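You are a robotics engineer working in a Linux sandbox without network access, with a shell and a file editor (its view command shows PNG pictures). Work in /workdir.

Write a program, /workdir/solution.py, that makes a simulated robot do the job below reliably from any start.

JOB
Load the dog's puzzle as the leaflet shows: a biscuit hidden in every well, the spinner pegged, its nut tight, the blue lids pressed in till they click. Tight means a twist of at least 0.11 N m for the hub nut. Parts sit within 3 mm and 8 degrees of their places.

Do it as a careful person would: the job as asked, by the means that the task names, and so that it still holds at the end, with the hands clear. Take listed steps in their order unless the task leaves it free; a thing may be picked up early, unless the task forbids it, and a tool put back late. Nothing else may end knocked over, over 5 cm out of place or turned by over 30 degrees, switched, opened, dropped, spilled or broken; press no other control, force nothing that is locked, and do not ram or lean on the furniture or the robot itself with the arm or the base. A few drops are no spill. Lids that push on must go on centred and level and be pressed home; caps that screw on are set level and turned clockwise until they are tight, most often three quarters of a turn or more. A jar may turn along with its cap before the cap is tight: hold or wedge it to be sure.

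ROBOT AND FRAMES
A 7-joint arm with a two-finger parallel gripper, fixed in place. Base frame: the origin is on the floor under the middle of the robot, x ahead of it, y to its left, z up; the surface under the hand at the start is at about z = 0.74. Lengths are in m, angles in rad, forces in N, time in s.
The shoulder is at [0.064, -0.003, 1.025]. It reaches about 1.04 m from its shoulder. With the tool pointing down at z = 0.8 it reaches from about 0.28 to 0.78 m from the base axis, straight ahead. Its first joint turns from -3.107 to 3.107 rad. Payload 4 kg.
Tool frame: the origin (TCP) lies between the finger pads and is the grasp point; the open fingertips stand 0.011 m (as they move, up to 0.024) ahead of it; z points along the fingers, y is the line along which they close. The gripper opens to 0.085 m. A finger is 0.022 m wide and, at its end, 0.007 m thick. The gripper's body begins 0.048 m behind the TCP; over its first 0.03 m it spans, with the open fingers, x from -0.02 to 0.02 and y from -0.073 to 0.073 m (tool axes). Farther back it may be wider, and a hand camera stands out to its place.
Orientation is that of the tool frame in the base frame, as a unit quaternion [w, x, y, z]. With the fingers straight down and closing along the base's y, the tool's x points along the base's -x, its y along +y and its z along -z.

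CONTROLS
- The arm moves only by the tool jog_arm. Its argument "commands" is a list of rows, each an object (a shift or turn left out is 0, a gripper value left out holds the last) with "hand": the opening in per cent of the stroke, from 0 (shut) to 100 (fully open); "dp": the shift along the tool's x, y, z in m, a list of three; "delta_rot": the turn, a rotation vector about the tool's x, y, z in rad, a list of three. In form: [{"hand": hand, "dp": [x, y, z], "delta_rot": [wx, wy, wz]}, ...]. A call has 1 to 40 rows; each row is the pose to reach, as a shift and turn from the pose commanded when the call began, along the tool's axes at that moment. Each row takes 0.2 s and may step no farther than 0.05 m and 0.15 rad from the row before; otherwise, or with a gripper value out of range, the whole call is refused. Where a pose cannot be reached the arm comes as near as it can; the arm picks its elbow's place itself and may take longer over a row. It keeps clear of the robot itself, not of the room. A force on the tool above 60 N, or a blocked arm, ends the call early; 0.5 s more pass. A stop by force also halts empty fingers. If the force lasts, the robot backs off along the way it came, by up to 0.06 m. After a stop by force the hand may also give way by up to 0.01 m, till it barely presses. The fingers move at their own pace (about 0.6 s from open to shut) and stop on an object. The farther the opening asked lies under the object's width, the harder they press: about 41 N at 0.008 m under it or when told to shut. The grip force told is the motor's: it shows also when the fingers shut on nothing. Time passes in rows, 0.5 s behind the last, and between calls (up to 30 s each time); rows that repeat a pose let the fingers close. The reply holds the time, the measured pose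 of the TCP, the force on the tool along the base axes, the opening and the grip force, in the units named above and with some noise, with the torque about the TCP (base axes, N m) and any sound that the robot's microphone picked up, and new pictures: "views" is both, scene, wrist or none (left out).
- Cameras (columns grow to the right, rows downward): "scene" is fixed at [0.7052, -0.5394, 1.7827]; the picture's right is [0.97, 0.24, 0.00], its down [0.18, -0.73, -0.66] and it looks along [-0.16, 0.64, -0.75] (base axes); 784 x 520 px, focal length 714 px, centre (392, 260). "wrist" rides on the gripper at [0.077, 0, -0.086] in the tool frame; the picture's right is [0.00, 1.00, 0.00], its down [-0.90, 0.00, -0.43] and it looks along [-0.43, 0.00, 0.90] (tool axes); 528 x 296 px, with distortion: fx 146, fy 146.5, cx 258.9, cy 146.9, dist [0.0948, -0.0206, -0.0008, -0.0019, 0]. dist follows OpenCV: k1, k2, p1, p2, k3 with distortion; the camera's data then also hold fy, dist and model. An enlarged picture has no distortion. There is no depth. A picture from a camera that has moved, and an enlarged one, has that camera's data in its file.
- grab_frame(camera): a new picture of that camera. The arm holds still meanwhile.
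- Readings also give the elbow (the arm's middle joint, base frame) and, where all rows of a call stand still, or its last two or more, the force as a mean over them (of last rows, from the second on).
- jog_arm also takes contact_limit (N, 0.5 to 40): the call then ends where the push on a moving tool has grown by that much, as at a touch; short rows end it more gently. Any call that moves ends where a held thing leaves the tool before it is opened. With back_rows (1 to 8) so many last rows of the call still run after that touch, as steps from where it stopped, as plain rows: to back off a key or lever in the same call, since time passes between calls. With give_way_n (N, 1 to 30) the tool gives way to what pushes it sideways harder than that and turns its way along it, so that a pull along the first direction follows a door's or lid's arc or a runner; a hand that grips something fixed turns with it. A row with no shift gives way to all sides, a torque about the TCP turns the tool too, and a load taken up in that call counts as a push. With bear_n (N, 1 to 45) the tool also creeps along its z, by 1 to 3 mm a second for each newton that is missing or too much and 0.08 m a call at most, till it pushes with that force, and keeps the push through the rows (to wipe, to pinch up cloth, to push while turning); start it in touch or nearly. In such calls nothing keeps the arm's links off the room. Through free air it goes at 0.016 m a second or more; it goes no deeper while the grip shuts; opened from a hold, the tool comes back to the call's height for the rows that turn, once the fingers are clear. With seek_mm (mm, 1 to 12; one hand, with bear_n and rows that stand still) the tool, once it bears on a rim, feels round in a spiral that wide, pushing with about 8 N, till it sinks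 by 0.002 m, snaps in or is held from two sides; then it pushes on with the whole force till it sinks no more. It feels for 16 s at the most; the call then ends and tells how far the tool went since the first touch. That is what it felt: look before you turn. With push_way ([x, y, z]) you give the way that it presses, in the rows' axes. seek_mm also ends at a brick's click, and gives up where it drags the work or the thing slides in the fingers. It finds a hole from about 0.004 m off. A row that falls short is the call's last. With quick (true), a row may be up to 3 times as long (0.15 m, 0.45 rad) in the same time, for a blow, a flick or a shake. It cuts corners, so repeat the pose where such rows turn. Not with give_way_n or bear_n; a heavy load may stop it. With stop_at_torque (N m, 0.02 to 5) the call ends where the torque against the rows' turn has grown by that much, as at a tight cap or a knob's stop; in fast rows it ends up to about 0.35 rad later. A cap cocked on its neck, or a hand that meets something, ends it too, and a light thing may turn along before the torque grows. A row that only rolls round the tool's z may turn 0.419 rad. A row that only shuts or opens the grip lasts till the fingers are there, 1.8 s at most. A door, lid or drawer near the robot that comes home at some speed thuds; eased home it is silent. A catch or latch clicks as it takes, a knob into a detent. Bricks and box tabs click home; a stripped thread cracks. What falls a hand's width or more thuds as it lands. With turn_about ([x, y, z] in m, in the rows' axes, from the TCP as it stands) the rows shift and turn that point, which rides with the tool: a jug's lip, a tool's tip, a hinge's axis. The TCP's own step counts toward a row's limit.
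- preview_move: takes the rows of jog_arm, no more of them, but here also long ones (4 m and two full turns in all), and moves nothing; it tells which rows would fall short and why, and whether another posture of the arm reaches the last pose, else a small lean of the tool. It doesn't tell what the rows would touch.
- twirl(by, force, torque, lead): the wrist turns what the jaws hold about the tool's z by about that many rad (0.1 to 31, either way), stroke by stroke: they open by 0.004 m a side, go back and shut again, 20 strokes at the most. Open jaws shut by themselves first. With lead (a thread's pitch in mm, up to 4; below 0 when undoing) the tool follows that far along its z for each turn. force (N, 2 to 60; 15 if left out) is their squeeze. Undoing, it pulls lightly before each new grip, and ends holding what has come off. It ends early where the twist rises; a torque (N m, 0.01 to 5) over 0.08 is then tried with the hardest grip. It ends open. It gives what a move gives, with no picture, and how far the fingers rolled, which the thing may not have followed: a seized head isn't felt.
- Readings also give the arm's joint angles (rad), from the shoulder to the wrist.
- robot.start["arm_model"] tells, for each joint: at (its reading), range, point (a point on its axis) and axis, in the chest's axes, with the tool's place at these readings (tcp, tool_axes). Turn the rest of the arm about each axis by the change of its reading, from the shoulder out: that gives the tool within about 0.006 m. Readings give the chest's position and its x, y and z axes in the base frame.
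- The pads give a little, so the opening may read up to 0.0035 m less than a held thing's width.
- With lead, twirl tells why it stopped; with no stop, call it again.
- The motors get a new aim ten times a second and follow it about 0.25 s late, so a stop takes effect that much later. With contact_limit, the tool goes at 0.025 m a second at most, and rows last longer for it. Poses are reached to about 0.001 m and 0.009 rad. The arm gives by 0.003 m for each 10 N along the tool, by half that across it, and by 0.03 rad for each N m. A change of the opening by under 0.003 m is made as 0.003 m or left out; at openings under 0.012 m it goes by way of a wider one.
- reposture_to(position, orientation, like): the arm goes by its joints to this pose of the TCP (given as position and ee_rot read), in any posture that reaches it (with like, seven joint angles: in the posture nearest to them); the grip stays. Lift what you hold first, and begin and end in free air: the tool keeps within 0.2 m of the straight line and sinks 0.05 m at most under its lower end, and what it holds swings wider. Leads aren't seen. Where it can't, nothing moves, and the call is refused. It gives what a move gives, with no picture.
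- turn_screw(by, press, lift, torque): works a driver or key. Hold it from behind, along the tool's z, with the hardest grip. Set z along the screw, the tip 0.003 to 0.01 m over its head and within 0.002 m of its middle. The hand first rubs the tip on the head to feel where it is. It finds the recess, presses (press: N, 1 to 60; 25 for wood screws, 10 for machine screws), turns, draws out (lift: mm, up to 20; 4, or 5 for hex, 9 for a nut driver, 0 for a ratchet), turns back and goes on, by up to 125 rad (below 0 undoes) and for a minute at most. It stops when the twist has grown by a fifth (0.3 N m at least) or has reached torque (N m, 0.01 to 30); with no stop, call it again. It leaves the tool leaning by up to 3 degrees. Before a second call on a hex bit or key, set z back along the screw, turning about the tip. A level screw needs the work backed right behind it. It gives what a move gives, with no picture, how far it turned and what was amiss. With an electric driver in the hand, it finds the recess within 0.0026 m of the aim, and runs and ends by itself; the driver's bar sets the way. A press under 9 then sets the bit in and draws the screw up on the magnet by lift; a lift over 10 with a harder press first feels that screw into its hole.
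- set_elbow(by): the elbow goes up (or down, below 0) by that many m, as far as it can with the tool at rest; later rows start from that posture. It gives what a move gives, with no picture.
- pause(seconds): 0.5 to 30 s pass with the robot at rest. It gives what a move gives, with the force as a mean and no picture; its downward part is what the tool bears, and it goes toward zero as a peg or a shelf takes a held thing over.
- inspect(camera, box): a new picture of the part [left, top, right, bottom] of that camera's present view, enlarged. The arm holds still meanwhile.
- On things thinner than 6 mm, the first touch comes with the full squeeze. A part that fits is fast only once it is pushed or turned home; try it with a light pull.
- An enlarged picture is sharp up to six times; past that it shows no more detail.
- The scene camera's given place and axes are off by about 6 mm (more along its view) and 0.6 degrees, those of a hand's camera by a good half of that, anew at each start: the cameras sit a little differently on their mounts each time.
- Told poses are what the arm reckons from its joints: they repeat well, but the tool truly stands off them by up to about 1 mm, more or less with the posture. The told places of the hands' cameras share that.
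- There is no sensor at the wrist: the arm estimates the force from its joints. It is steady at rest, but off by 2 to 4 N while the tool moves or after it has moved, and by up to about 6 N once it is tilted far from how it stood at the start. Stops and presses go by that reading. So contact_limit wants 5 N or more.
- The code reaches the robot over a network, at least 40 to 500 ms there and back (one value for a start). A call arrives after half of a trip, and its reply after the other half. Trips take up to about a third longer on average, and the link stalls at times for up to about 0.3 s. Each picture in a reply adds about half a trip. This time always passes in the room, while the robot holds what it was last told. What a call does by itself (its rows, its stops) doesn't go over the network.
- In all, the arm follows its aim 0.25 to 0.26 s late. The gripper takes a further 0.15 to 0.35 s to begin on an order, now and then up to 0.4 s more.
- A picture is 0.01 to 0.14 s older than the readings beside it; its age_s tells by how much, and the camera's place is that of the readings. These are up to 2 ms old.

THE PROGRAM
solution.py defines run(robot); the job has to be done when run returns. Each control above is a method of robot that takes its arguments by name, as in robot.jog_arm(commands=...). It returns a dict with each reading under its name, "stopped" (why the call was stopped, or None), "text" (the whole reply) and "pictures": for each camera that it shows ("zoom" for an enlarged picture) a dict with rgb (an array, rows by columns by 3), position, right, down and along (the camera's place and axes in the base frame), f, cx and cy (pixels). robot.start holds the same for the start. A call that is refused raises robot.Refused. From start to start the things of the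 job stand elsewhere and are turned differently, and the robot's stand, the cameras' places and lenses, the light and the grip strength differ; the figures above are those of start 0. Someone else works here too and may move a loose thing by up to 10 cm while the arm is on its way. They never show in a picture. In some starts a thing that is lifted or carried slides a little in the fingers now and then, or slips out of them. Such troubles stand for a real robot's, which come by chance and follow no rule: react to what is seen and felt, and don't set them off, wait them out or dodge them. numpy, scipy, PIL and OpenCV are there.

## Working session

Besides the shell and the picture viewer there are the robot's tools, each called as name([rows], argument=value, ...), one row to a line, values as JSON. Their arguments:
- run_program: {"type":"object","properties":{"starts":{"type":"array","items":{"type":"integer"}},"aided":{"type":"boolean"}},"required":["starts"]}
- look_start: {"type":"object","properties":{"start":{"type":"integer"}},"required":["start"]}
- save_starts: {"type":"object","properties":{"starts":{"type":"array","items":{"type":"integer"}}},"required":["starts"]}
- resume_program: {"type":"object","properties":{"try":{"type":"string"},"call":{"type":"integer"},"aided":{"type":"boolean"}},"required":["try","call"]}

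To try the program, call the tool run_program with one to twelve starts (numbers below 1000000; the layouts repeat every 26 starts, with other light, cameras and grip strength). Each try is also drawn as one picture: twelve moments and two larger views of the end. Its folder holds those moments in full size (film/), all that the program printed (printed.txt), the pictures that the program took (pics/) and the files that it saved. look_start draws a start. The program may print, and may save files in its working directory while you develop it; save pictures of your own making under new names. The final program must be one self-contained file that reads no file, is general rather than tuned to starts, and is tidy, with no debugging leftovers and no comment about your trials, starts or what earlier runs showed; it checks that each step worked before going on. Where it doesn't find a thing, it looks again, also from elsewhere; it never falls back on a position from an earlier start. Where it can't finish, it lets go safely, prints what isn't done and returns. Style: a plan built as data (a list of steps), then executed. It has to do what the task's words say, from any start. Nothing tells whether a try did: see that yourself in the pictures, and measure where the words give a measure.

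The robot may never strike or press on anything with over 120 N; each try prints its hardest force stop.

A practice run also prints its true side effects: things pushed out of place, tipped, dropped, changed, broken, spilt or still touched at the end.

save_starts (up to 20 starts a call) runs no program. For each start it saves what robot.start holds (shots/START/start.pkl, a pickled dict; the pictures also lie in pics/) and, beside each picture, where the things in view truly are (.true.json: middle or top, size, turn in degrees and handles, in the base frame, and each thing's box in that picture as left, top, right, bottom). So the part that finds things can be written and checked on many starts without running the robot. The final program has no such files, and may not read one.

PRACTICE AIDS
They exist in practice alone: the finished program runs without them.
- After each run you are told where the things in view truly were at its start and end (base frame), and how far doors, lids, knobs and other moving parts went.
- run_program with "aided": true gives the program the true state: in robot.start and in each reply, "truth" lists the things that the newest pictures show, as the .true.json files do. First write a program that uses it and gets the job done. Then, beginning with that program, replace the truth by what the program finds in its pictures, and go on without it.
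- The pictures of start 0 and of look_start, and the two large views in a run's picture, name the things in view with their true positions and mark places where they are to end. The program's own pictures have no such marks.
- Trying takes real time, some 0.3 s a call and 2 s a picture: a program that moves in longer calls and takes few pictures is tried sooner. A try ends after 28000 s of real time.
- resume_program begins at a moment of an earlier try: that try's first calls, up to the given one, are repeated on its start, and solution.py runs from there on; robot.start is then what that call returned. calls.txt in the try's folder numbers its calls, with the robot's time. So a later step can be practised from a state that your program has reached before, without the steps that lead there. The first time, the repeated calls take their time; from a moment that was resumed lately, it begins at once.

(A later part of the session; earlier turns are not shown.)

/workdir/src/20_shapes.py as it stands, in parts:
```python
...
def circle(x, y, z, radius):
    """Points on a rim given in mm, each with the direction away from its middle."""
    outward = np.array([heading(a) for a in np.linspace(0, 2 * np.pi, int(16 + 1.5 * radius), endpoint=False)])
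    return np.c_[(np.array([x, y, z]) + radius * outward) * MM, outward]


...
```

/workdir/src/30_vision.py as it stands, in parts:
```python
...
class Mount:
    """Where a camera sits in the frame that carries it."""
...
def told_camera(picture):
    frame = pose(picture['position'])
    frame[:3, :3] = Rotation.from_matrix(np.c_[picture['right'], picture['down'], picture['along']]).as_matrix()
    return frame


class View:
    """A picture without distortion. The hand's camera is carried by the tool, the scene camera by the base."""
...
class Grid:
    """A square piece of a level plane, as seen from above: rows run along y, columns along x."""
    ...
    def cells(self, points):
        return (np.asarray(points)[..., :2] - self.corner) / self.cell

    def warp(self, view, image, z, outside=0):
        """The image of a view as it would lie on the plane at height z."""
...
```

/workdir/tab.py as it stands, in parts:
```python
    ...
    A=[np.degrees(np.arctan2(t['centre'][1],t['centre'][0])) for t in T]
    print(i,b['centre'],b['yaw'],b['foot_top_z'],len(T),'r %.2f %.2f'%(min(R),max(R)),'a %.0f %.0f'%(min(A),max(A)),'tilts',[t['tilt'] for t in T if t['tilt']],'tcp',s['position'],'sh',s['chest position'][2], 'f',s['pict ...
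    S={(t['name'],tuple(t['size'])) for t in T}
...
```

```bash
cd /workdir && cat src/30_vision.py && cat dev/explib.py
```

```text
# ----------------------------------------------------------------------------------------- pictures and edge fits

class Mount:
    """Where a camera sits in the frame that carries it."""

    def __init__(self, frame):
        self.frame = frame


def told_camera(picture):
    frame = pose(picture['position'])
    frame[:3, :3] = Rotation.from_matrix(np.c_[picture['right'], picture['down'], picture['along']]).as_matrix()
    return frame


class View:
    """A picture without distortion. The hand's camera is carried by the tool, the scene camera by the base."""

    def __init__(self, picture, mount, carrier=np.eye(4), hidden_by=()):
        self.rgb = np.asarray(picture['rgb'])
        self.focal = float(picture['f'])
        self.centre = np.array([picture['cx'], picture['cy']], float)
        self.mount, self.carrier, self.hidden_by = mount, carrier, list(hidden_by)
        self.log = np.log(cv2.GaussianBlur(self.rgb.astype(np.float32), (0, 0), 0.8) + 25)

    def camera(self):
        return self.carrier @ self.mount.frame

    def project(self, points, camera=None):
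        seen = apply(inv(self.camera() if camera is None else camera), points)
        return self.centre + self.focal * seen[..., :2] / np.maximum(seen[..., 2:], 0.005)

    def scale(self, point):
        """Pixels for a metre at this point."""
        return self.focal / max(apply(inv(self.camera()), point)[2], 0.02)

    def on_level(self, pixel, z):
        """The point at height z that this pixel shows."""
        camera = self.camera()
        ray = camera[:3, :3] @ np.r_[(np.asarray(pixel) - self.centre) / self.focal, 1]
        return camera[:3, 3] + ray * (z - camera[2, 3]) / ray[2]

    def cover(self, solids, margin=0):
        """The mask of what these convex pieces cover."""
        mask = np.zeros(self.rgb.shape[:2], np.uint8)
        for solid in solids:
            hull = cv2.convexHull(np.clip(self.project(solid), -4000, 4000).round().astype(np.int32))
            cv2.fillConvexPoly(mask, hull, 1)
        return cv2.dilate(mask, np.ones((2 * margin + 1,) * 2, np.uint8))

    def channel(self, tint):
        return self.log @ np.array(tint, np.float32)


def sample(image, pixels, outside=np.nan):
    return ndimage.map_coordinates(image, [pixels[..., 1], pixels[..., 0]], order=1, cval=outside, output=float)


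def rim_samples(view, frame, rims):
    """Rim points (in frame), their pixels, and the picture's direction across the rim."""
    points, outward = rims[:, :3], rims[:, 3:]
    pixels = view.project(apply(frame, points))
    along = view.project(apply(frame, points + 1e-4 * np.cross(UP, outward))) - pixels
    across = np.c_[along[:, 1], -along[:, 0]] / (norm(along, axis=1)[:, None] + 1e-12)
    away = view.project(apply(frame, points + 1e-4 * outward)) - pixels
    return points, pixels, across * np.sign((across * away).sum(1))[:, None]


def outline_samples(view, frame, solids):
    """The like for the outline of convex pieces, with the directions pointing into them."""
    corners = [view.project(apply(frame, solid)).astype(np.float32) for solid in solids]
    hulls = [cv2.convexHull(c, returnPoints=False).ravel() for c in corners]
    found = []
    for solid, corner, first in zip(solids, corners, hulls):
        second = np.roll(first, -1)
        step = corner[second] - corner[first]
        length = norm(step, axis=1) + 1e-6
        run = np.r_[0, np.cumsum(length)]
        at = np.linspace(0, run[-1], int(np.clip(run[-1] / 4, 40, 160)), endpoint=False)
        edge = np.searchsorted(run, at, 'right') - 1
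        share = ((at - run[edge]) / length[edge])[:, None]
        points = solid[first[edge]] * (1 - share) + solid[second[edge]] * share
        pixels = view.project(apply(frame, points))
        free = np.ones(len(at), bool)
        for other, hull in zip(corners, hulls):
            if other is not corner:
                free &= [cv2.pointPolygonTest(other[hull], (float(u), float(v)), True) < -1 for u, v in pixels]
        found.append((points[free], pixels[free], (np.c_[-step[edge, 1], step[edge, 0]] / length[edge, None])[free]))
    return [np.concatenate(column) for column in zip(*found)]


@dataclass
class Edges:
    """Model points matched to the edges of one picture."""
    view: View
    points: np.ndarray
    across: np.ndarray
    found_at: np.ndarray
    visible: int

    def misses(self, frame, camera=None):
        return (self.view.project(apply(frame, self.points), camera) * self.across).sum(1) - self.found_at


def match_edges(view, image, samples, hidden, reach, least, signed=True):
    """Looks across each sample, reach pixels either way, for the steepest rise of the image."""
    points, pixels, across = samples
    offsets = np.arange(-2 * np.ceil(reach), 2 * np.ceil(reach) + 1) / 2
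    line = pixels[:, None] + offsets[None, :, None] * across[:, None]
    visible = sample(hidden, pixels, 1) == 0
    slope = 2 * np.gradient(sample(image, line), axis=1)
    slope = np.nan_to_num(slope if signed else abs(slope)) * (sample(hidden, line, 1) == 0)
    peaks = np.zeros(slope.shape, bool)
    peaks[:, 1:-1] = (slope[:, 1:-1] >= slope[:, :-2]) & (slope[:, 1:-1] > slope[:, 2:]) & (slope[:, 1:-1] > least)
    best = np.argmax(peaks * slope * (1 - 0.5 * (offsets / offsets[-1]) ** 2), axis=1).clip(1, len(offsets) - 2)
    before, peak, after = (slope[np.arange(len(best)), best + k] for k in (-1, 0, 1))
    offset = offsets[best] + 0.25 * np.clip((before - after) / (before - 2 * peak + after - 1e-9), -1, 1)
    good = visible & peaks.any(axis=1)
    return Edges(view, points[good], across[good], ((pixels * across).sum(1) + offset)[good], int(visible.sum()))


def board_matcher(view, covered_by=()):
    """A function that matches the board's rims in this picture, for a pose and a reach in m."""
    image = view.channel((0, 0.7, 0.3))

    def match(frame, reach):
        hidden = view.cover(view.hidden_by + list(covered_by) + [apply(frame, STUD_SOLID)], 3)
        return match_edges(view, image, rim_samples(view, frame, BOARD_EDGES), hidden,
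                           max(2.5, reach * view.scale(frame[:3, 3])), 0.015)
    return match


def part_matcher(view, kind, covered_by=()):
    """The like for a part's outline and holes."""
    image = view.channel(kind.tint or (0.4, 0.4, 0.2))
    hidden = view.cover(view.hidden_by + list(covered_by), 3)

    def match(frame, reach):
        samples = [outline_samples(view, frame, kind.solids)]
        if kind.holes:
            rims = rim_samples(view, frame, np.vstack(kind.holes))
            free = sample(view.cover([apply(frame, kind.solids[-1])], 2), rims[1], 1) == 0
            near = (apply(inv(frame), view.camera()[:3, 3]) - rims[0])
            free &= (near * np.vstack(kind.holes)[:, 3:]).sum(1) > 0
            samples.append([column[free] for column in rims])
        return match_edges(view, image, [np.concatenate(column) for column in zip(*samples)], hidden,
                           max(2.5, reach * view.scale(frame[:3, 3])), 0.012, signed=bool(kind.tint))
    return match


def solve(misses, start, spreads, tolerance):
    """Robust Gauss-Newton steps; spreads tell how far each unknown may be expected to lie from zero."""
    x = start.copy()
    for _ in range(4):
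        miss = misses(x)
        slopes = np.stack([(misses(x + step) - miss) / 1e-6 for step in 1e-6 * np.eye(len(x))], axis=1)
        weights = 0.5 / (1 + (miss / tolerance) ** 2)
        x -= np.linalg.solve(slopes.T @ (weights[:, None] * slopes) + np.diag(spreads ** -2.0),
                             slopes.T @ (weights * miss) + x / spreads ** 2)
    return x


def fit_pose(matchers, guess, spreads, reaches, axes=None, mount_spreads=()):
    """Fits a pose to edges. Returns it and, for each picture, the share of the visible edges that lie on the model.

    The spreads are those of a shift and a turn along axes (a pose; the guess if left out). With mount_spreads the
    camera's mount is fitted too, and updated.
    """
    axes = guess if axes is None else axes
    rest = inv(axes) @ guess
    spreads = np.r_[spreads, mount_spreads]
    x, frame, edges = np.zeros(len(spreads)), guess, []

    def misses(trial):
        moved = axes @ pose(trial[:3], trial[3:6]) @ rest
        change = pose(trial[6:9] - x[6:9], trial[9:] - x[9:]) if len(mount_spreads) else np.eye(4)
        return np.concatenate([e.misses(moved, e.view.camera() @ change) for e in edges])

    for reach in reaches:
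        edges = [match(frame, reach) for match in matchers]
        better = solve(misses, x, spreads, max(0.6, 0.25 * reach * edges[0].view.scale(frame[:3, 3])))
        if len(mount_spreads):
            mount = edges[0].view.mount
            mount.frame = mount.frame @ pose(better[6:9] - x[6:9], better[9:] - x[9:])
        x = better
        frame = axes @ pose(x[:3], x[3:6]) @ rest
    shares = [(abs(e.misses(frame)) < max(1.0, 0.35 * MM * e.view.scale(frame[:3, 3]))).sum() / max(e.visible, 30)
              for e in edges]
    return frame, np.array(shares)


class Grid:
    """A square piece of a level plane, as seen from above: rows run along y, columns along x."""

    def __init__(self, middle, half, cell):
        self.corner, self.cell = np.asarray(middle[:2]) - half, cell
        self.size = int(round(2 * half / cell)) + 1
        self.xy = self.corner + cell * np.stack(np.meshgrid(*[np.arange(self.size)] * 2), axis=-1)

    def cells(self, points):
        return (np.asarray(points)[..., :2] - self.corner) / self.cell

    def warp(self, view, image, z, outside=0):
        """The image of a view as it would lie on the plane at height z."""
        camera = inv(view.camera())
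        onto = np.c_[camera[:3, 0] * self.cell, camera[:3, 1] * self.cell, apply(camera, np.r_[self.corner, z])]
        lens = np.array([[view.focal, 0, view.centre[0]], [0, view.focal, view.centre[1]], [0, 0, 1]])
        top = cv2.warpPerspective(image, lens @ onto, (self.size,) * 2, flags=cv2.INTER_LINEAR | cv2.WARP_INVERSE_MAP,
                                  borderMode=cv2.BORDER_REPLICATE if outside is None else cv2.BORDER_CONSTANT,
                                  borderValue=outside or 0)
        if outside is not None:
            steps = np.arange(self.size)
            top[onto[2, 0] * steps + onto[2, 1] * steps[:, None] + onto[2, 2] <= 0] = outside
        return top

    def seen(self, view, z, covered_by=()):
        free = 1 - view.cover(view.hidden_by + list(covered_by), 3)
        return self.warp(view, free.astype(np.float32), z) > 0.99


def board_pattern(cell, yaw):
    """The board from above, light with dark wells on a darker ground."""
    half = int(0.17 / cell)
    grid = Grid((0, 0), half * cell, cell)
    xy = grid.xy @ spin(yaw)[:2, :2]
    beyond = (abs(xy) - BOARD_HALF).max(axis=-1)
    pattern = np.where(beyond < 0, 1.0, 0.0)
    for spot, radius in [(w, 14) for w in SPINNER_WELLS + TRACK_WELLS] + [(w, 17) for w in LID_WELLS] + [(PEG_HOLE, 7)]:
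        pattern[norm(xy - np.array(spot) * MM, axis=-1) < radius * MM] = 0
    region = beyond < 0.012
    pattern = (pattern - ndimage.gaussian_filter(pattern, 0.012 / cell)) * region
    pattern[region] -= pattern[region].mean()
    return pattern.astype(np.float32)


def search_board(view, z, middle, half, covered_by=()):
    """The pose at which the board fits this picture best, and the share of its edges that do."""
    grid = Grid(middle, half, 4 * MM)
    top = grid.warp(view, view.channel((0, 0.7, 0.3)), z, None)
    detail = np.tanh((top - cv2.GaussianBlur(top, (0, 0), 3)) / 0.12) * grid.seen(view, z, covered_by)
    guesses = []
    for yaw in np.arange(0, 2 * np.pi, np.pi / 45):
        score = cv2.filter2D(detail.astype(np.float32), -1, board_pattern(grid.cell, yaw), borderType=cv2.BORDER_CONSTANT)
        _, best, _, (column, row) = cv2.minMaxLoc(score)
        guesses.append((best, pose([*grid.xy[row, column], z], (0, 0, yaw))))
    guesses.sort(key=lambda guess: -guess[0])
    fits = [fit_pose([board_matcher(view, covered_by)], guess, (0.02, 0.02, 0.01, 0.01, 0.01, 0.1),
                     np.array([8, 5, 3, 2, 1]) * MM) for _, guess in guesses[:5]]
    frame, shares = max(fits, key=lambda fit: fit[1][0])
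    return frame, shares[0]


import numpy as np, cv2, pickle
from scipy.spatial.transform import Rotation as Rot
np.set_printoptions(precision=4,suppress=True,linewidth=200)
def quat_matrix(q): return Rot.from_quat([q[1],q[2],q[3],q[0]]).as_matrix()
def rz(a): return Rot.from_rotvec([0,0,a]).as_matrix()
def ry(a): return Rot.from_rotvec([0,a,0]).as_matrix()
def down(yaw,lean=0.0):
    c,s=np.cos(yaw),np.sin(yaw)
    return np.array([[c,s,0],[s,-c,0],[0,0,-1.0]])@ry(lean)
class Arm:
    def __init__(s,robot):
        s.robot=robot; s.log=[]; s.take(robot.start); s.wrist=robot.start['pictures'].get('wrist')
    def take(s,r):
        s.r=r; s.p=np.array(r['position']); s.R=quat_matrix(r['ee_rot']); s.q=np.array(r['joint angles']); return r
    def rows(s,p,R,step=0.04,turn=0.13,hand=None):
        dp=s.R.T@(np.array(p)-s.p); w=Rot.from_matrix(s.R.T@R).as_rotvec()
        n=int(max(1,np.ceil(np.linalg.norm(dp)/step),np.ceil(np.linalg.norm(w)/turn)))
        rows=[{'dp':(dp*k/n).tolist(),'delta_rot':(w*k/n).tolist()} for k in range(1,n+1)]
        if hand is not None:
            for r in rows: r['hand']=hand
        return rows
    def go(s,p,R,step=0.04,hand=None,say=True,**k):
        r=s.take(s.robot.jog_arm(commands=s.rows(p,R,step,hand=hand),**k))
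        if say: print('go t',r['time_s'],'err',(s.p-p)*1000,Rot.from_matrix(R.T@s.R).as_rotvec(),'q',s.q,'F',r['force'],'gap',r['finger_gap'],r['gripper_force'],r['stopped'])
        return r
    def hand(s,h):
        r=s.take(s.robot.jog_arm(commands=[{'hand':h}]))
        print('hand',h,r['time_s'],r['finger_gap'],r['gripper_force'],r['force'])
        return r
    def zoom_wrist(s,P,z,tag=''):
        w=s.wrist
        c=s.R.T@(np.array(P)-s.p)-np.array([0.077,0,-0.086])
        c=np.array([c[1],c@[-0.903,0,-0.43],c@[-0.43,0,0.903]])
        uv=cv2.projectPoints(c[None],np.zeros(3),np.zeros(3),np.array([[146,0,258.9],[0,146.5,146.9],[0,0,1]]),np.array([0.0948,-0.0206,-0.0008,-0.0019,0]))[0].ravel()
        hw,hh=264/z,148/z
        u=np.clip(uv[0],hw,528-hw); v=np.clip(uv[1],hh,296-hh)
        r=s.robot.inspect(camera='wrist',box=[int(u-hw),int(v-hh),int(u+hw),int(v+hh)])
        s.log.append(dict(tag=tag,cam='wrist',p=s.p,R=s.R,q=s.q,gap=s.r['finger_gap'],pic=r['pictures']['zoom'],truth=r.get('truth')))
        return r['pictures']['zoom']
    def zoom_scene(s,P,z,tag=''):
        c=s.robot.start['pictures']['scene']; d=np.array(P)-c['position']
        u=c['cx']+c['f']*(d@c['right'])/(d@c['along']); v=c['cy']+c['f']*(d@c['down'])/(d@c['along'])
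        hw,hh=392/z,260/z
        u=np.clip(u,hw,784-hw); v=np.clip(v,hh,520-hh)
        r=s.robot.inspect(camera='scene',box=[int(u-hw),int(v-hh),int(u+hw),int(v+hh)])
        s.log.append(dict(tag=tag,cam='scene',p=s.p,R=s.R,q=s.q,gap=s.r['finger_gap'],pic=r['pictures']['zoom'],truth=r.get('truth')))
    def frame(s,cam,tag=''):
        r=s.robot.grab_frame(camera=cam)
        s.log.append(dict(tag=tag,cam=cam,p=s.p,R=s.R,q=s.q,gap=s.r['finger_gap'],pic=r['pictures'][cam],truth=r.get('truth')))
    def save(s): pickle.dump(s.log,open('log.pkl','wb'))
def canonical(p,R):
    W=np.array(p)-0.3095*R[:,2]-[0.06,0,1.025]
    q1=np.arctan2(W[1],W[0]); r=np.hypot(W[0],W[1]); d=np.hypot(r,W[2]); l1,l2=0.4208,0.3143
    q4=np.arccos(np.clip((d*d-l1*l1-l2*l2)/(2*l1*l2),-1,1))
    q2=np.arctan2(r,W[2])-np.arctan2(l2*np.sin(q4),l1+l2*np.cos(q4))
    M=(rz(q1)@ry(q2+q4)).T@R
    q6=np.arccos(M[2,2]); q5=-np.arctan2(M[1,2],M[0,2]); q7=-np.arctan2(-M[2,1],M[2,0])
    return np.array([q1,q2,0,q4,q5,q6,q7])
def mquat(R):
    q=Rot.from_matrix(R).as_quat(); return [q[3],q[0],q[1],q[2]]
def fly(a,p,R,hand=None):
    p=np.array(p,float)
    az0=np.arctan2(a.p[1],a.p[0]-0.06); az1=np.arctan2(p[1],p[0]-0.06)
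    wrap=lambda x:(x+np.pi)%(2*np.pi)-np.pi
    y0=np.arctan2(a.R[0,1],-a.R[1,1]); y1=np.arctan2(R[0,1],-R[1,1])
    y0=az0+wrap(y0-az0); y1=az1+wrap(y1-az1)
    l0=Rot.from_matrix(down(y0).T@a.R).as_rotvec(); l1=Rot.from_matrix(down(y1).T@R).as_rotvec()
    n=int(max(2,np.ceil(np.linalg.norm(p-a.p)/0.04),np.ceil((abs(y1-y0)+np.linalg.norm(l1-l0))/0.13)))
    poses=[(a.p+(p-a.p)*k/n,down(y0+(y1-y0)*k/n)@Rot.from_rotvec(l0+(l1-l0)*k/n).as_matrix()) for k in range(1,n+1)]+[(p,R)]*2
    p0,R0=getattr(a,'cmd',(a.p,a.R))
    for i in range(0,len(poses),20):
        rows=[{'dp':(R0.T@(pp-p0)).tolist(),'delta_rot':Rot.from_matrix(R0.T@RR).as_rotvec().tolist()} for pp,RR in poses[i:i+20]]
        if hand is not None:
            for r in rows: r['hand']=hand
        a.take(a.robot.jog_arm(commands=rows)); p0,R0=poses[i:i+20][-1]
    a.cmd=(p,R)
    print('fly',(a.p-p)*1000,Rot.from_matrix(R.T@a.R).as_rotvec()*1000,a.q,canonical(p,R),a.r['stopped'])
```

View /workdir/start0/pics/000_scene.png

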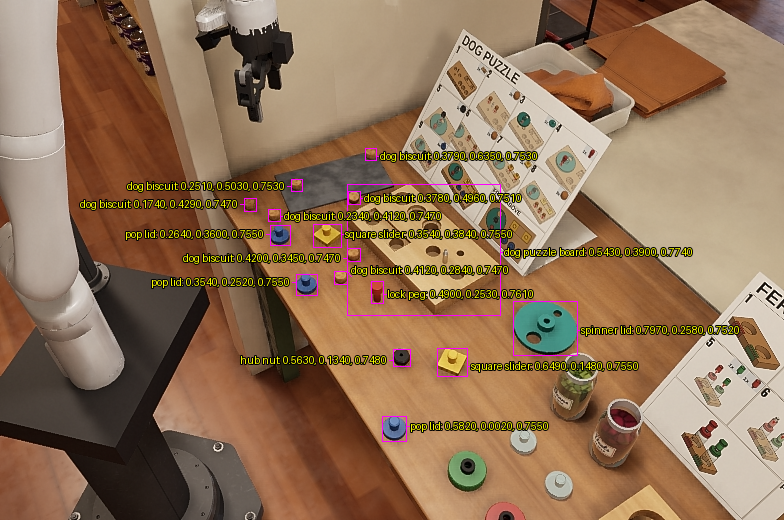

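```bash
cd /workdir && cat > dev/montage.py <<'EOF'
import sys,cv2,numpy as np
def montage(files,cols,out,scale=1.0):
    ims=[cv2.imread(f) if isinstance(f,str) else f for f in files]
    h=max(i.shape[0] for i in ims); w=max(i.shape[1] for i in ims)
    rows=(len(ims)+cols-1)//cols
    M=np.zeros((rows*h,cols*w,3),np.uint8)
    for k,i in enumerate(ims):
        M[k//cols*h:k//cols*h+i.shape[0],k%cols*w:k%cols*w+i.shape[1]]=i
    if scale!=1: M=cv2.resize(M,None,fx=scale,fy=scale,interpolation=cv2.INTER_AREA)
    cv2.imwrite(out,M)
if __name__=='__main__':
    montage(sys.argv[4:],int(sys.argv[1]),sys.argv[2],float(sys.argv[3]))
EOF
mkdir -p tmp; python dev/montage.py 3 tmp/m.png 0.85 shots/{1,3,5,7,9,10,11,19,25}/pics/000_scene.png; cat dev/ba.py | head -80; cat dev/t_board.py
```

```text
import pickle,sys,numpy as np,cv2
from scipy.spatial.transform import Rotation as Rot
from scipy.optimize import least_squares
from scipy.ndimage import map_coordinates
np.set_printoptions(precision=3,suppress=True,linewidth=200)
def rv(w): return cv2.Rodrigues(np.array(w,float))[0]
G0=dict(L=140,W=78,sx=-72,sy=0,sr=35,rw=14.3,py=-38,px=-72,rp=7.3,t0=6,t1=125,ty0=18,ty1=58.5,tw0=26.5,tw1=104.5,twy=38,td=6,rt=14.3,l0=18,l1=65,l2=112,ly=-40,rl=19.3,ld=6,ri=14.3)
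def circle(c,r,n=36):
    a=np.arange(n)*2*np.pi/n; d=np.c_[np.cos(a),np.sin(a),0*a]
    return np.array(c)+r*d,d
def line(p,q,out,n):
    t=(np.arange(n)+1)/(n+1)
    return np.array(p)+np.outer(t,np.array(q)-p),np.tile(out,(n,1))
def board(g):
    E=[]
    L,W=g['L'],g['W']
    E+=[line([-L,W,0],[L,W,0],[0,-1,0],40),line([-L,-W,0],[L,-W,0],[0,1,0],40),line([L,-W,0],[L,W,0],[-1,0,0],24),line([-L,-W,0],[-L,W,0],[1,0,0],24)]
    E+=[circle([g['sx']+s*g['sr'],g['sy'],0],g['rw']) for s in (-1,1)]+[circle([g['px'],g['py'],0],g['rp'],24)]
    E+=[line([g['t0'],g['ty0'],0],[g['t1'],g['ty0'],0],[0,-1,0],24),line([g['t0'],g['ty1'],0],[g['t1'],g['ty1'],0],[0,1,0],24),line([g['t0'],g['ty0'],0],[g['t0'],g['ty1'],0],[-1,0,0],12),line([g['t1'],g['ty0'],0],[g['t1'],g['ty1'],0],[1,0,0],12)]
    E+=[circle([g[k],g['twy'],-g['td']],g['rt']) for k in('tw0','tw1')]
    E+=[circle([g[k],g['ly'],0],g['rl']) for k in('l0','l1','l2')]
    E+=[circle([g[k],g['ly'],-g['ld']],g['ri']) for k in('l0','l1','l2')]
    return np.vstack([e[0] for e in E])/1000,np.vstack([e[1] for e in E]).astype(float)
def project(c,cal,P):
    M=np.array([c['right'],c['down'],c['along']])
    Q=((P-c['position'])@M.T-cal[:3]/1000)@rv(cal[3:6]/1000)
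    s=1+(cal[6]/1000 if len(cal)>6 else 0); sy=1+(cal[7]/1000 if len(cal)>7 else 0)
    return np.c_[c['cx']+c['f']*s*Q[:,0]/Q[:,2],c['cy']+c['f']*s*sy*Q[:,1]/Q[:,2]]
def place(x,P): return P@rv([x[4]/1000,x[5]/1000,0]).T@rv([0,0,x[3]/1000]).T+x[:3]/1000
def match(l,cal,x,P,N,rng):
    c=l['pic']
    if 'sig' not in l:
        l['sig']=cv2.GaussianBlur(c['rgb'].astype('f4')[...,1],(0,0),0.8)
    uv=project(c,cal,place(x,P)); T=np.c_[-N[:,1],N[:,0],N[:,2]]
    t=project(c,cal,place(x,P+T*1e-4))-uv; o=project(c,cal,place(x,P+N*1e-4))-uv
    n=np.c_[t[:,1],-t[:,0]]; n/=np.linalg.norm(n,axis=1)[:,None]; n*=np.sign((n*o).sum(1))[:,None]
    k=max(2.5,rng*np.median(np.linalg.norm(t,axis=1))*10)
    s=np.arange(-k,k+.01,0.5)
    S=uv[:,None]+s[None,:,None]*n[:,None]
    prof=map_coordinates(l['sig'],[S[...,1],S[...,0]],order=1,cval=np.nan)
    g=np.nan_to_num(np.gradient(prof,axis=1)*2,nan=-99)
    i=np.argmax(g,1); j=np.clip(i,1,len(s)-2); r=np.arange(len(P))
    a,b,d=g[r,j-1],g[r,j],g[r,j+1]
    off=s[j]+0.5*np.clip(0.5*(a-d)/(a-2*b+d-1e-9),-1,1)
    ok=(i==j)&(b>3)&np.isfinite(prof).all(1)&(prof.max(1)>50)
    return ok,n,(n*uv).sum(1)+off
if __name__=='__main__':
  for run in sys.argv[1:]:
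    L=[l for l in pickle.load(open(f'/workdir/runs/{run}/log.pkl','rb')) if l['tag']=='board']
    b=[t for l in L for t in l['truth'] if 'board' in t['name']][0]
    x=np.array([*np.array(b['centre'][:2])*1000,770,np.radians(b['yaw'])*1000,0,0]); cal=np.zeros(8); keys=list(G0); g=np.array([G0[k] for k in keys],float)
    for it,rng in enumerate((7,5,3,2,1.2,1,0.8,0.8)):
        P,N=board(dict(zip(keys,g)))
        ms=[match(l,cal,x,P,N,rng) for l in L]
        free=it>=3
        def res(v):
            P,_=board(dict(zip(keys,v[14:] if free else g))); W=place(v[:6],P)
            return np.concatenate([((project(l['pic'],v[6:14],W[ok])*n[ok]).sum(1)-t[ok]) for l,(ok,n,t) in zip(L,ms)]+[v[12:14]*(0.01 if free else 10)])
        v=np.r_[x,cal,g] if free else np.r_[x,cal]
        o=least_squares(res,v,loss='cauchy',f_scale=max(0.4,rng*0.6),max_nfev=15); x,cal=o.x[:6],o.x[6:14]
        if free: g=o.x[14:]
    print(run,'x',x,'cal',cal,'mad',np.median(abs(o.fun)))
    print({k:round(float(v),2) for k,v in zip(keys,g)})
    P,N=board(dict(zip(keys,g)))
    for i in range(0,len(L),3):
        def res(v):
            W=place(x+np.r_[v,0,0],P)
            return np.concatenate([((project(l['pic'],cal,W[ok])*n[ok]).sum(1)-t[ok]) for l,(ok,n,t) in zip(L[i:i+3],ms[i:i+3])])
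        o=least_squares(res,np.zeros(4),loss='cauchy',f_scale=0.4); print('  view',o.x,np.median(abs(o.fun)))
    pickle.dump((x,cal),open(f'/workdir/runs/{run}/cal.pkl','wb'))
import pickle,json,time
exec(''.join(open(f'/workdir/src/{n}.py').read() for n in ('10_base','20_shapes','30_vision')))
for i in range(26):
    s=pickle.load(open(f'/workdir/shots/{i}/start.pkl','rb')); p=s['pictures']['scene']
    b=json.load(open(f'/workdir/shots/{i}/pics/000_scene.true.json'))['things'][0]
    t=time.time(); f,sh=search_board(View(p,Mount(told_camera(p))),0.773,(0.3,0),0.85)
    print(i,((f[:3,3]-b['centre'])*1000).round(),round(np.degrees(wrap(yaw_of(f)-np.radians(b['yaw'])))),round(sh,2),round(time.time()-t,1),end=' | ')
```

View /workdir/tmp/m.png

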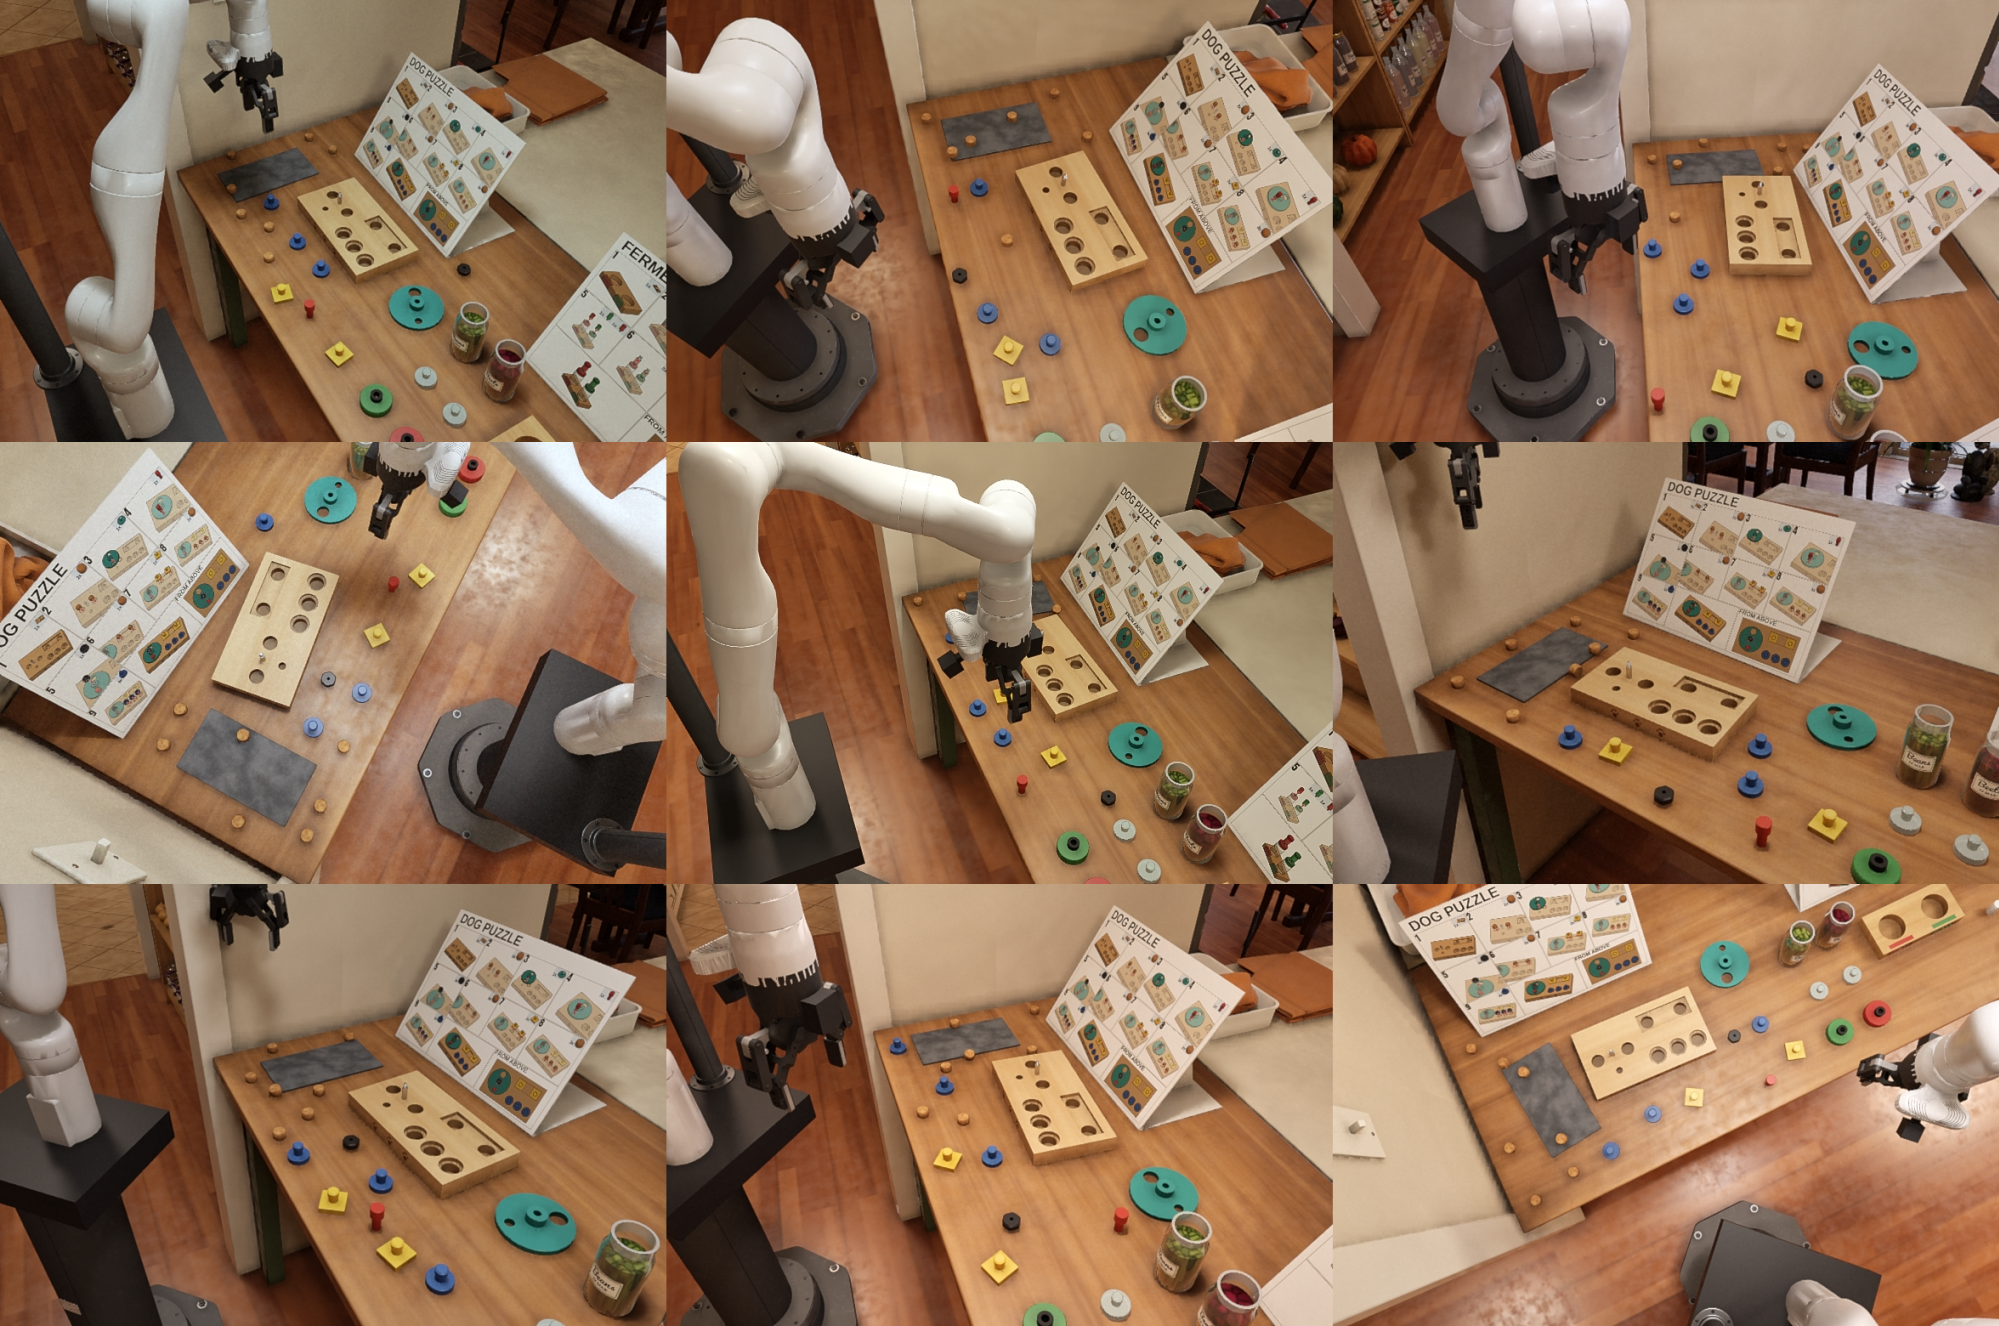

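```bash
cd /workdir && cat > dev/t_layout.py <<'EOF'
import pickle,json,time
exec(''.join(open(f'/workdir/src/{n}.py').read() for n in ('10_base','20_shapes','30_vision')))
from montage import montage
ims=[]
for i in range(26):
    s=pickle.load(open(f'/workdir/shots/{i}/start.pkl','rb')); p=s['pictures']['scene']
    T=json.load(open(f'/workdir/shots/{i}/pics/000_scene.true.json'))['things']
    b=T[0]
    v=View(p,Mount(told_camera(p)))
    g=Grid(b['centre'],0.65,0.004)
    top=g.warp(v,v.rgb,0.74)[...,::-1].copy()
    for t in T:
        c=g.cells(t['centre']); cv2.circle(top,tuple(int(x) for x in c),4,(255,0,255),1)
    c=g.cells([0.06,0]); cv2.circle(top,tuple(int(x) for x in c),5,(255,255,255),-1)
    cv2.circle(top,tuple(int(x) for x in c),int(0.72/0.004),(255,255,255),1)
    cv2.circle(top,tuple(int(x) for x in c),int(0.3/0.004),(255,255,255),1)
    top=np.ascontiguousarray(top[::-1]); cv2.putText(top,str(i),(5,20),0,0.7,(0,255,255),2)
    ims.append(top)
    d=[norm(np.array(t['centre'][:2])-b['centre'][:2]) for t in T[1:]]
    az=[np.degrees(np.arctan2(t['centre'][1],t['centre'][0]-0.06)) for t in T]
    r=[np.hypot(t['centre'][1],t['centre'][0]-0.06) for t in T]
    print(i,len(T),'maxd %.2f'%max(d),'board az %.0f r %.2f'%(az[0],r[0]),'az %.0f %.0f'%(min(az)-az[0],max(az)-az[0]),'r %.2f %.2f'%(min(r),max(r)),'start',s['position'])
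montage(ims,6,'/workdir/tmp/m.png')
EOF
cd dev && python t_layout.py
```

```text
0 16 maxd 0.39 board az 39 r 0.62 az -39 36 r 0.39 0.78 start [0.2776, 0.3667, 1.0722]
1 16 maxd 0.42 board az 21 r 0.59 az -31 35 r 0.35 0.86 start [0.4503, 0.3301, 1.0423]
2 16 maxd 0.42 board az 30 r 0.64 az -38 35 r 0.39 0.83 start [0.4644, -0.1698, 1.047]
3 16 maxd 0.42 board az 38 r 0.72 az -30 36 r 0.48 0.85 start [0.4585, 0.0363, 1.0434]
4 16 maxd 0.41 board az 29 r 0.61 az -26 42 r 0.38 0.77 start [0.5421, -0.0499, 1.008]
5 16 maxd 0.47 board az 36 r 0.56 az -49 37 r 0.35 0.80 start [0.5296, -0.1212, 1.0058]
6 16 maxd 0.36 board az 36 r 0.66 az -22 31 r 0.42 0.78 start [0.0816, 0.367, 0.9999]
7 16 maxd 0.39 board az 9 r 0.60 az -29 39 r 0.42 0.78 start [0.5329, -0.1068, 0.9918]
8 16 maxd 0.43 board az 42 r 0.54 az -43 50 r 0.32 0.68 start [0.278, 0.322, 1.0364]
9 16 maxd 0.42 board az 12 r 0.64 az -33 38 r 0.43 0.86 start [0.4359, -0.1468, 1.0659]
10 16 maxd 0.38 board az 31 r 0.52 az -36 46 r 0.34 0.74 start [0.2261, 0.4007, 1.0596]
11 16 maxd 0.42 board az -72 r 0.63 az -27 41 r 0.34 0.79 start [0.3817, -0.2158, 1.0014]
12 16 maxd 0.41 board az 44 r 0.69 az -35 36 r 0.48 0.82 start [0.4181, 0.1901, 1.089]
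13 16 maxd 0.39 board az 31 r 0.56 az -37 35 r 0.33 0.72 start [0.4061, 0.1059, 1.0978]
14 16 maxd 0.43 board az 33 r 0.64 az -35 42 r 0.39 0.75 start [0.4296, 0.1642, 1.0707]
15 16 maxd 0.43 board az 41 r 0.58 az -35 46 r 0.32 0.69 start [0.3823, 0.2559, 1.0814]
16 16 maxd 0.41 board az 34 r 0.57 az -42 44 r 0.32 0.70 start [0.4486, -0.1007, 1.0337]
17 16 maxd 0.34 board az 39 r 0.59 az -33 32 r 0.37 0.72 start [0.288, 0.3587, 0.9903]
18 16 maxd 0.41 board az 36 r 0.61 az -39 32 r 0.38 0.67 start [0.4471, 0.1075, 1.0988]
19 16 maxd 0.38 board az 34 r 0.68 az -33 33 r 0.43 0.85 start [0.4594, -0.0258, 1.0495]
20 16 maxd 0.42 board az -13 r 0.61 az -40 36 r 0.36 0.77 start [0.5151, 0.0308, 1.0355]
21 16 maxd 0.38 board az -8 r 0.58 az -36 37 r 0.36 0.78 start [0.4631, 0.0344, 1.0747]
22 16 maxd 0.37 board az 24 r 0.61 az -30 35 r 0.35 0.75 start [0.436, 0.227, 1.0765]
23 16 maxd 0.38 board az 42 r 0.66 az -34 33 r 0.42 0.78 start [0.1475, 0.4348, 0.9948]
24 16 maxd 0.42 board az 40 r 0.62 az -40 40 r 0.39 0.69 start [0.2967, 0.339, 1.0373]
25 16 maxd 0.41 board az 51 r 0.65 az -31 38 r 0.47 0.91 start [0.456, 0.0597, 1.0585]
```

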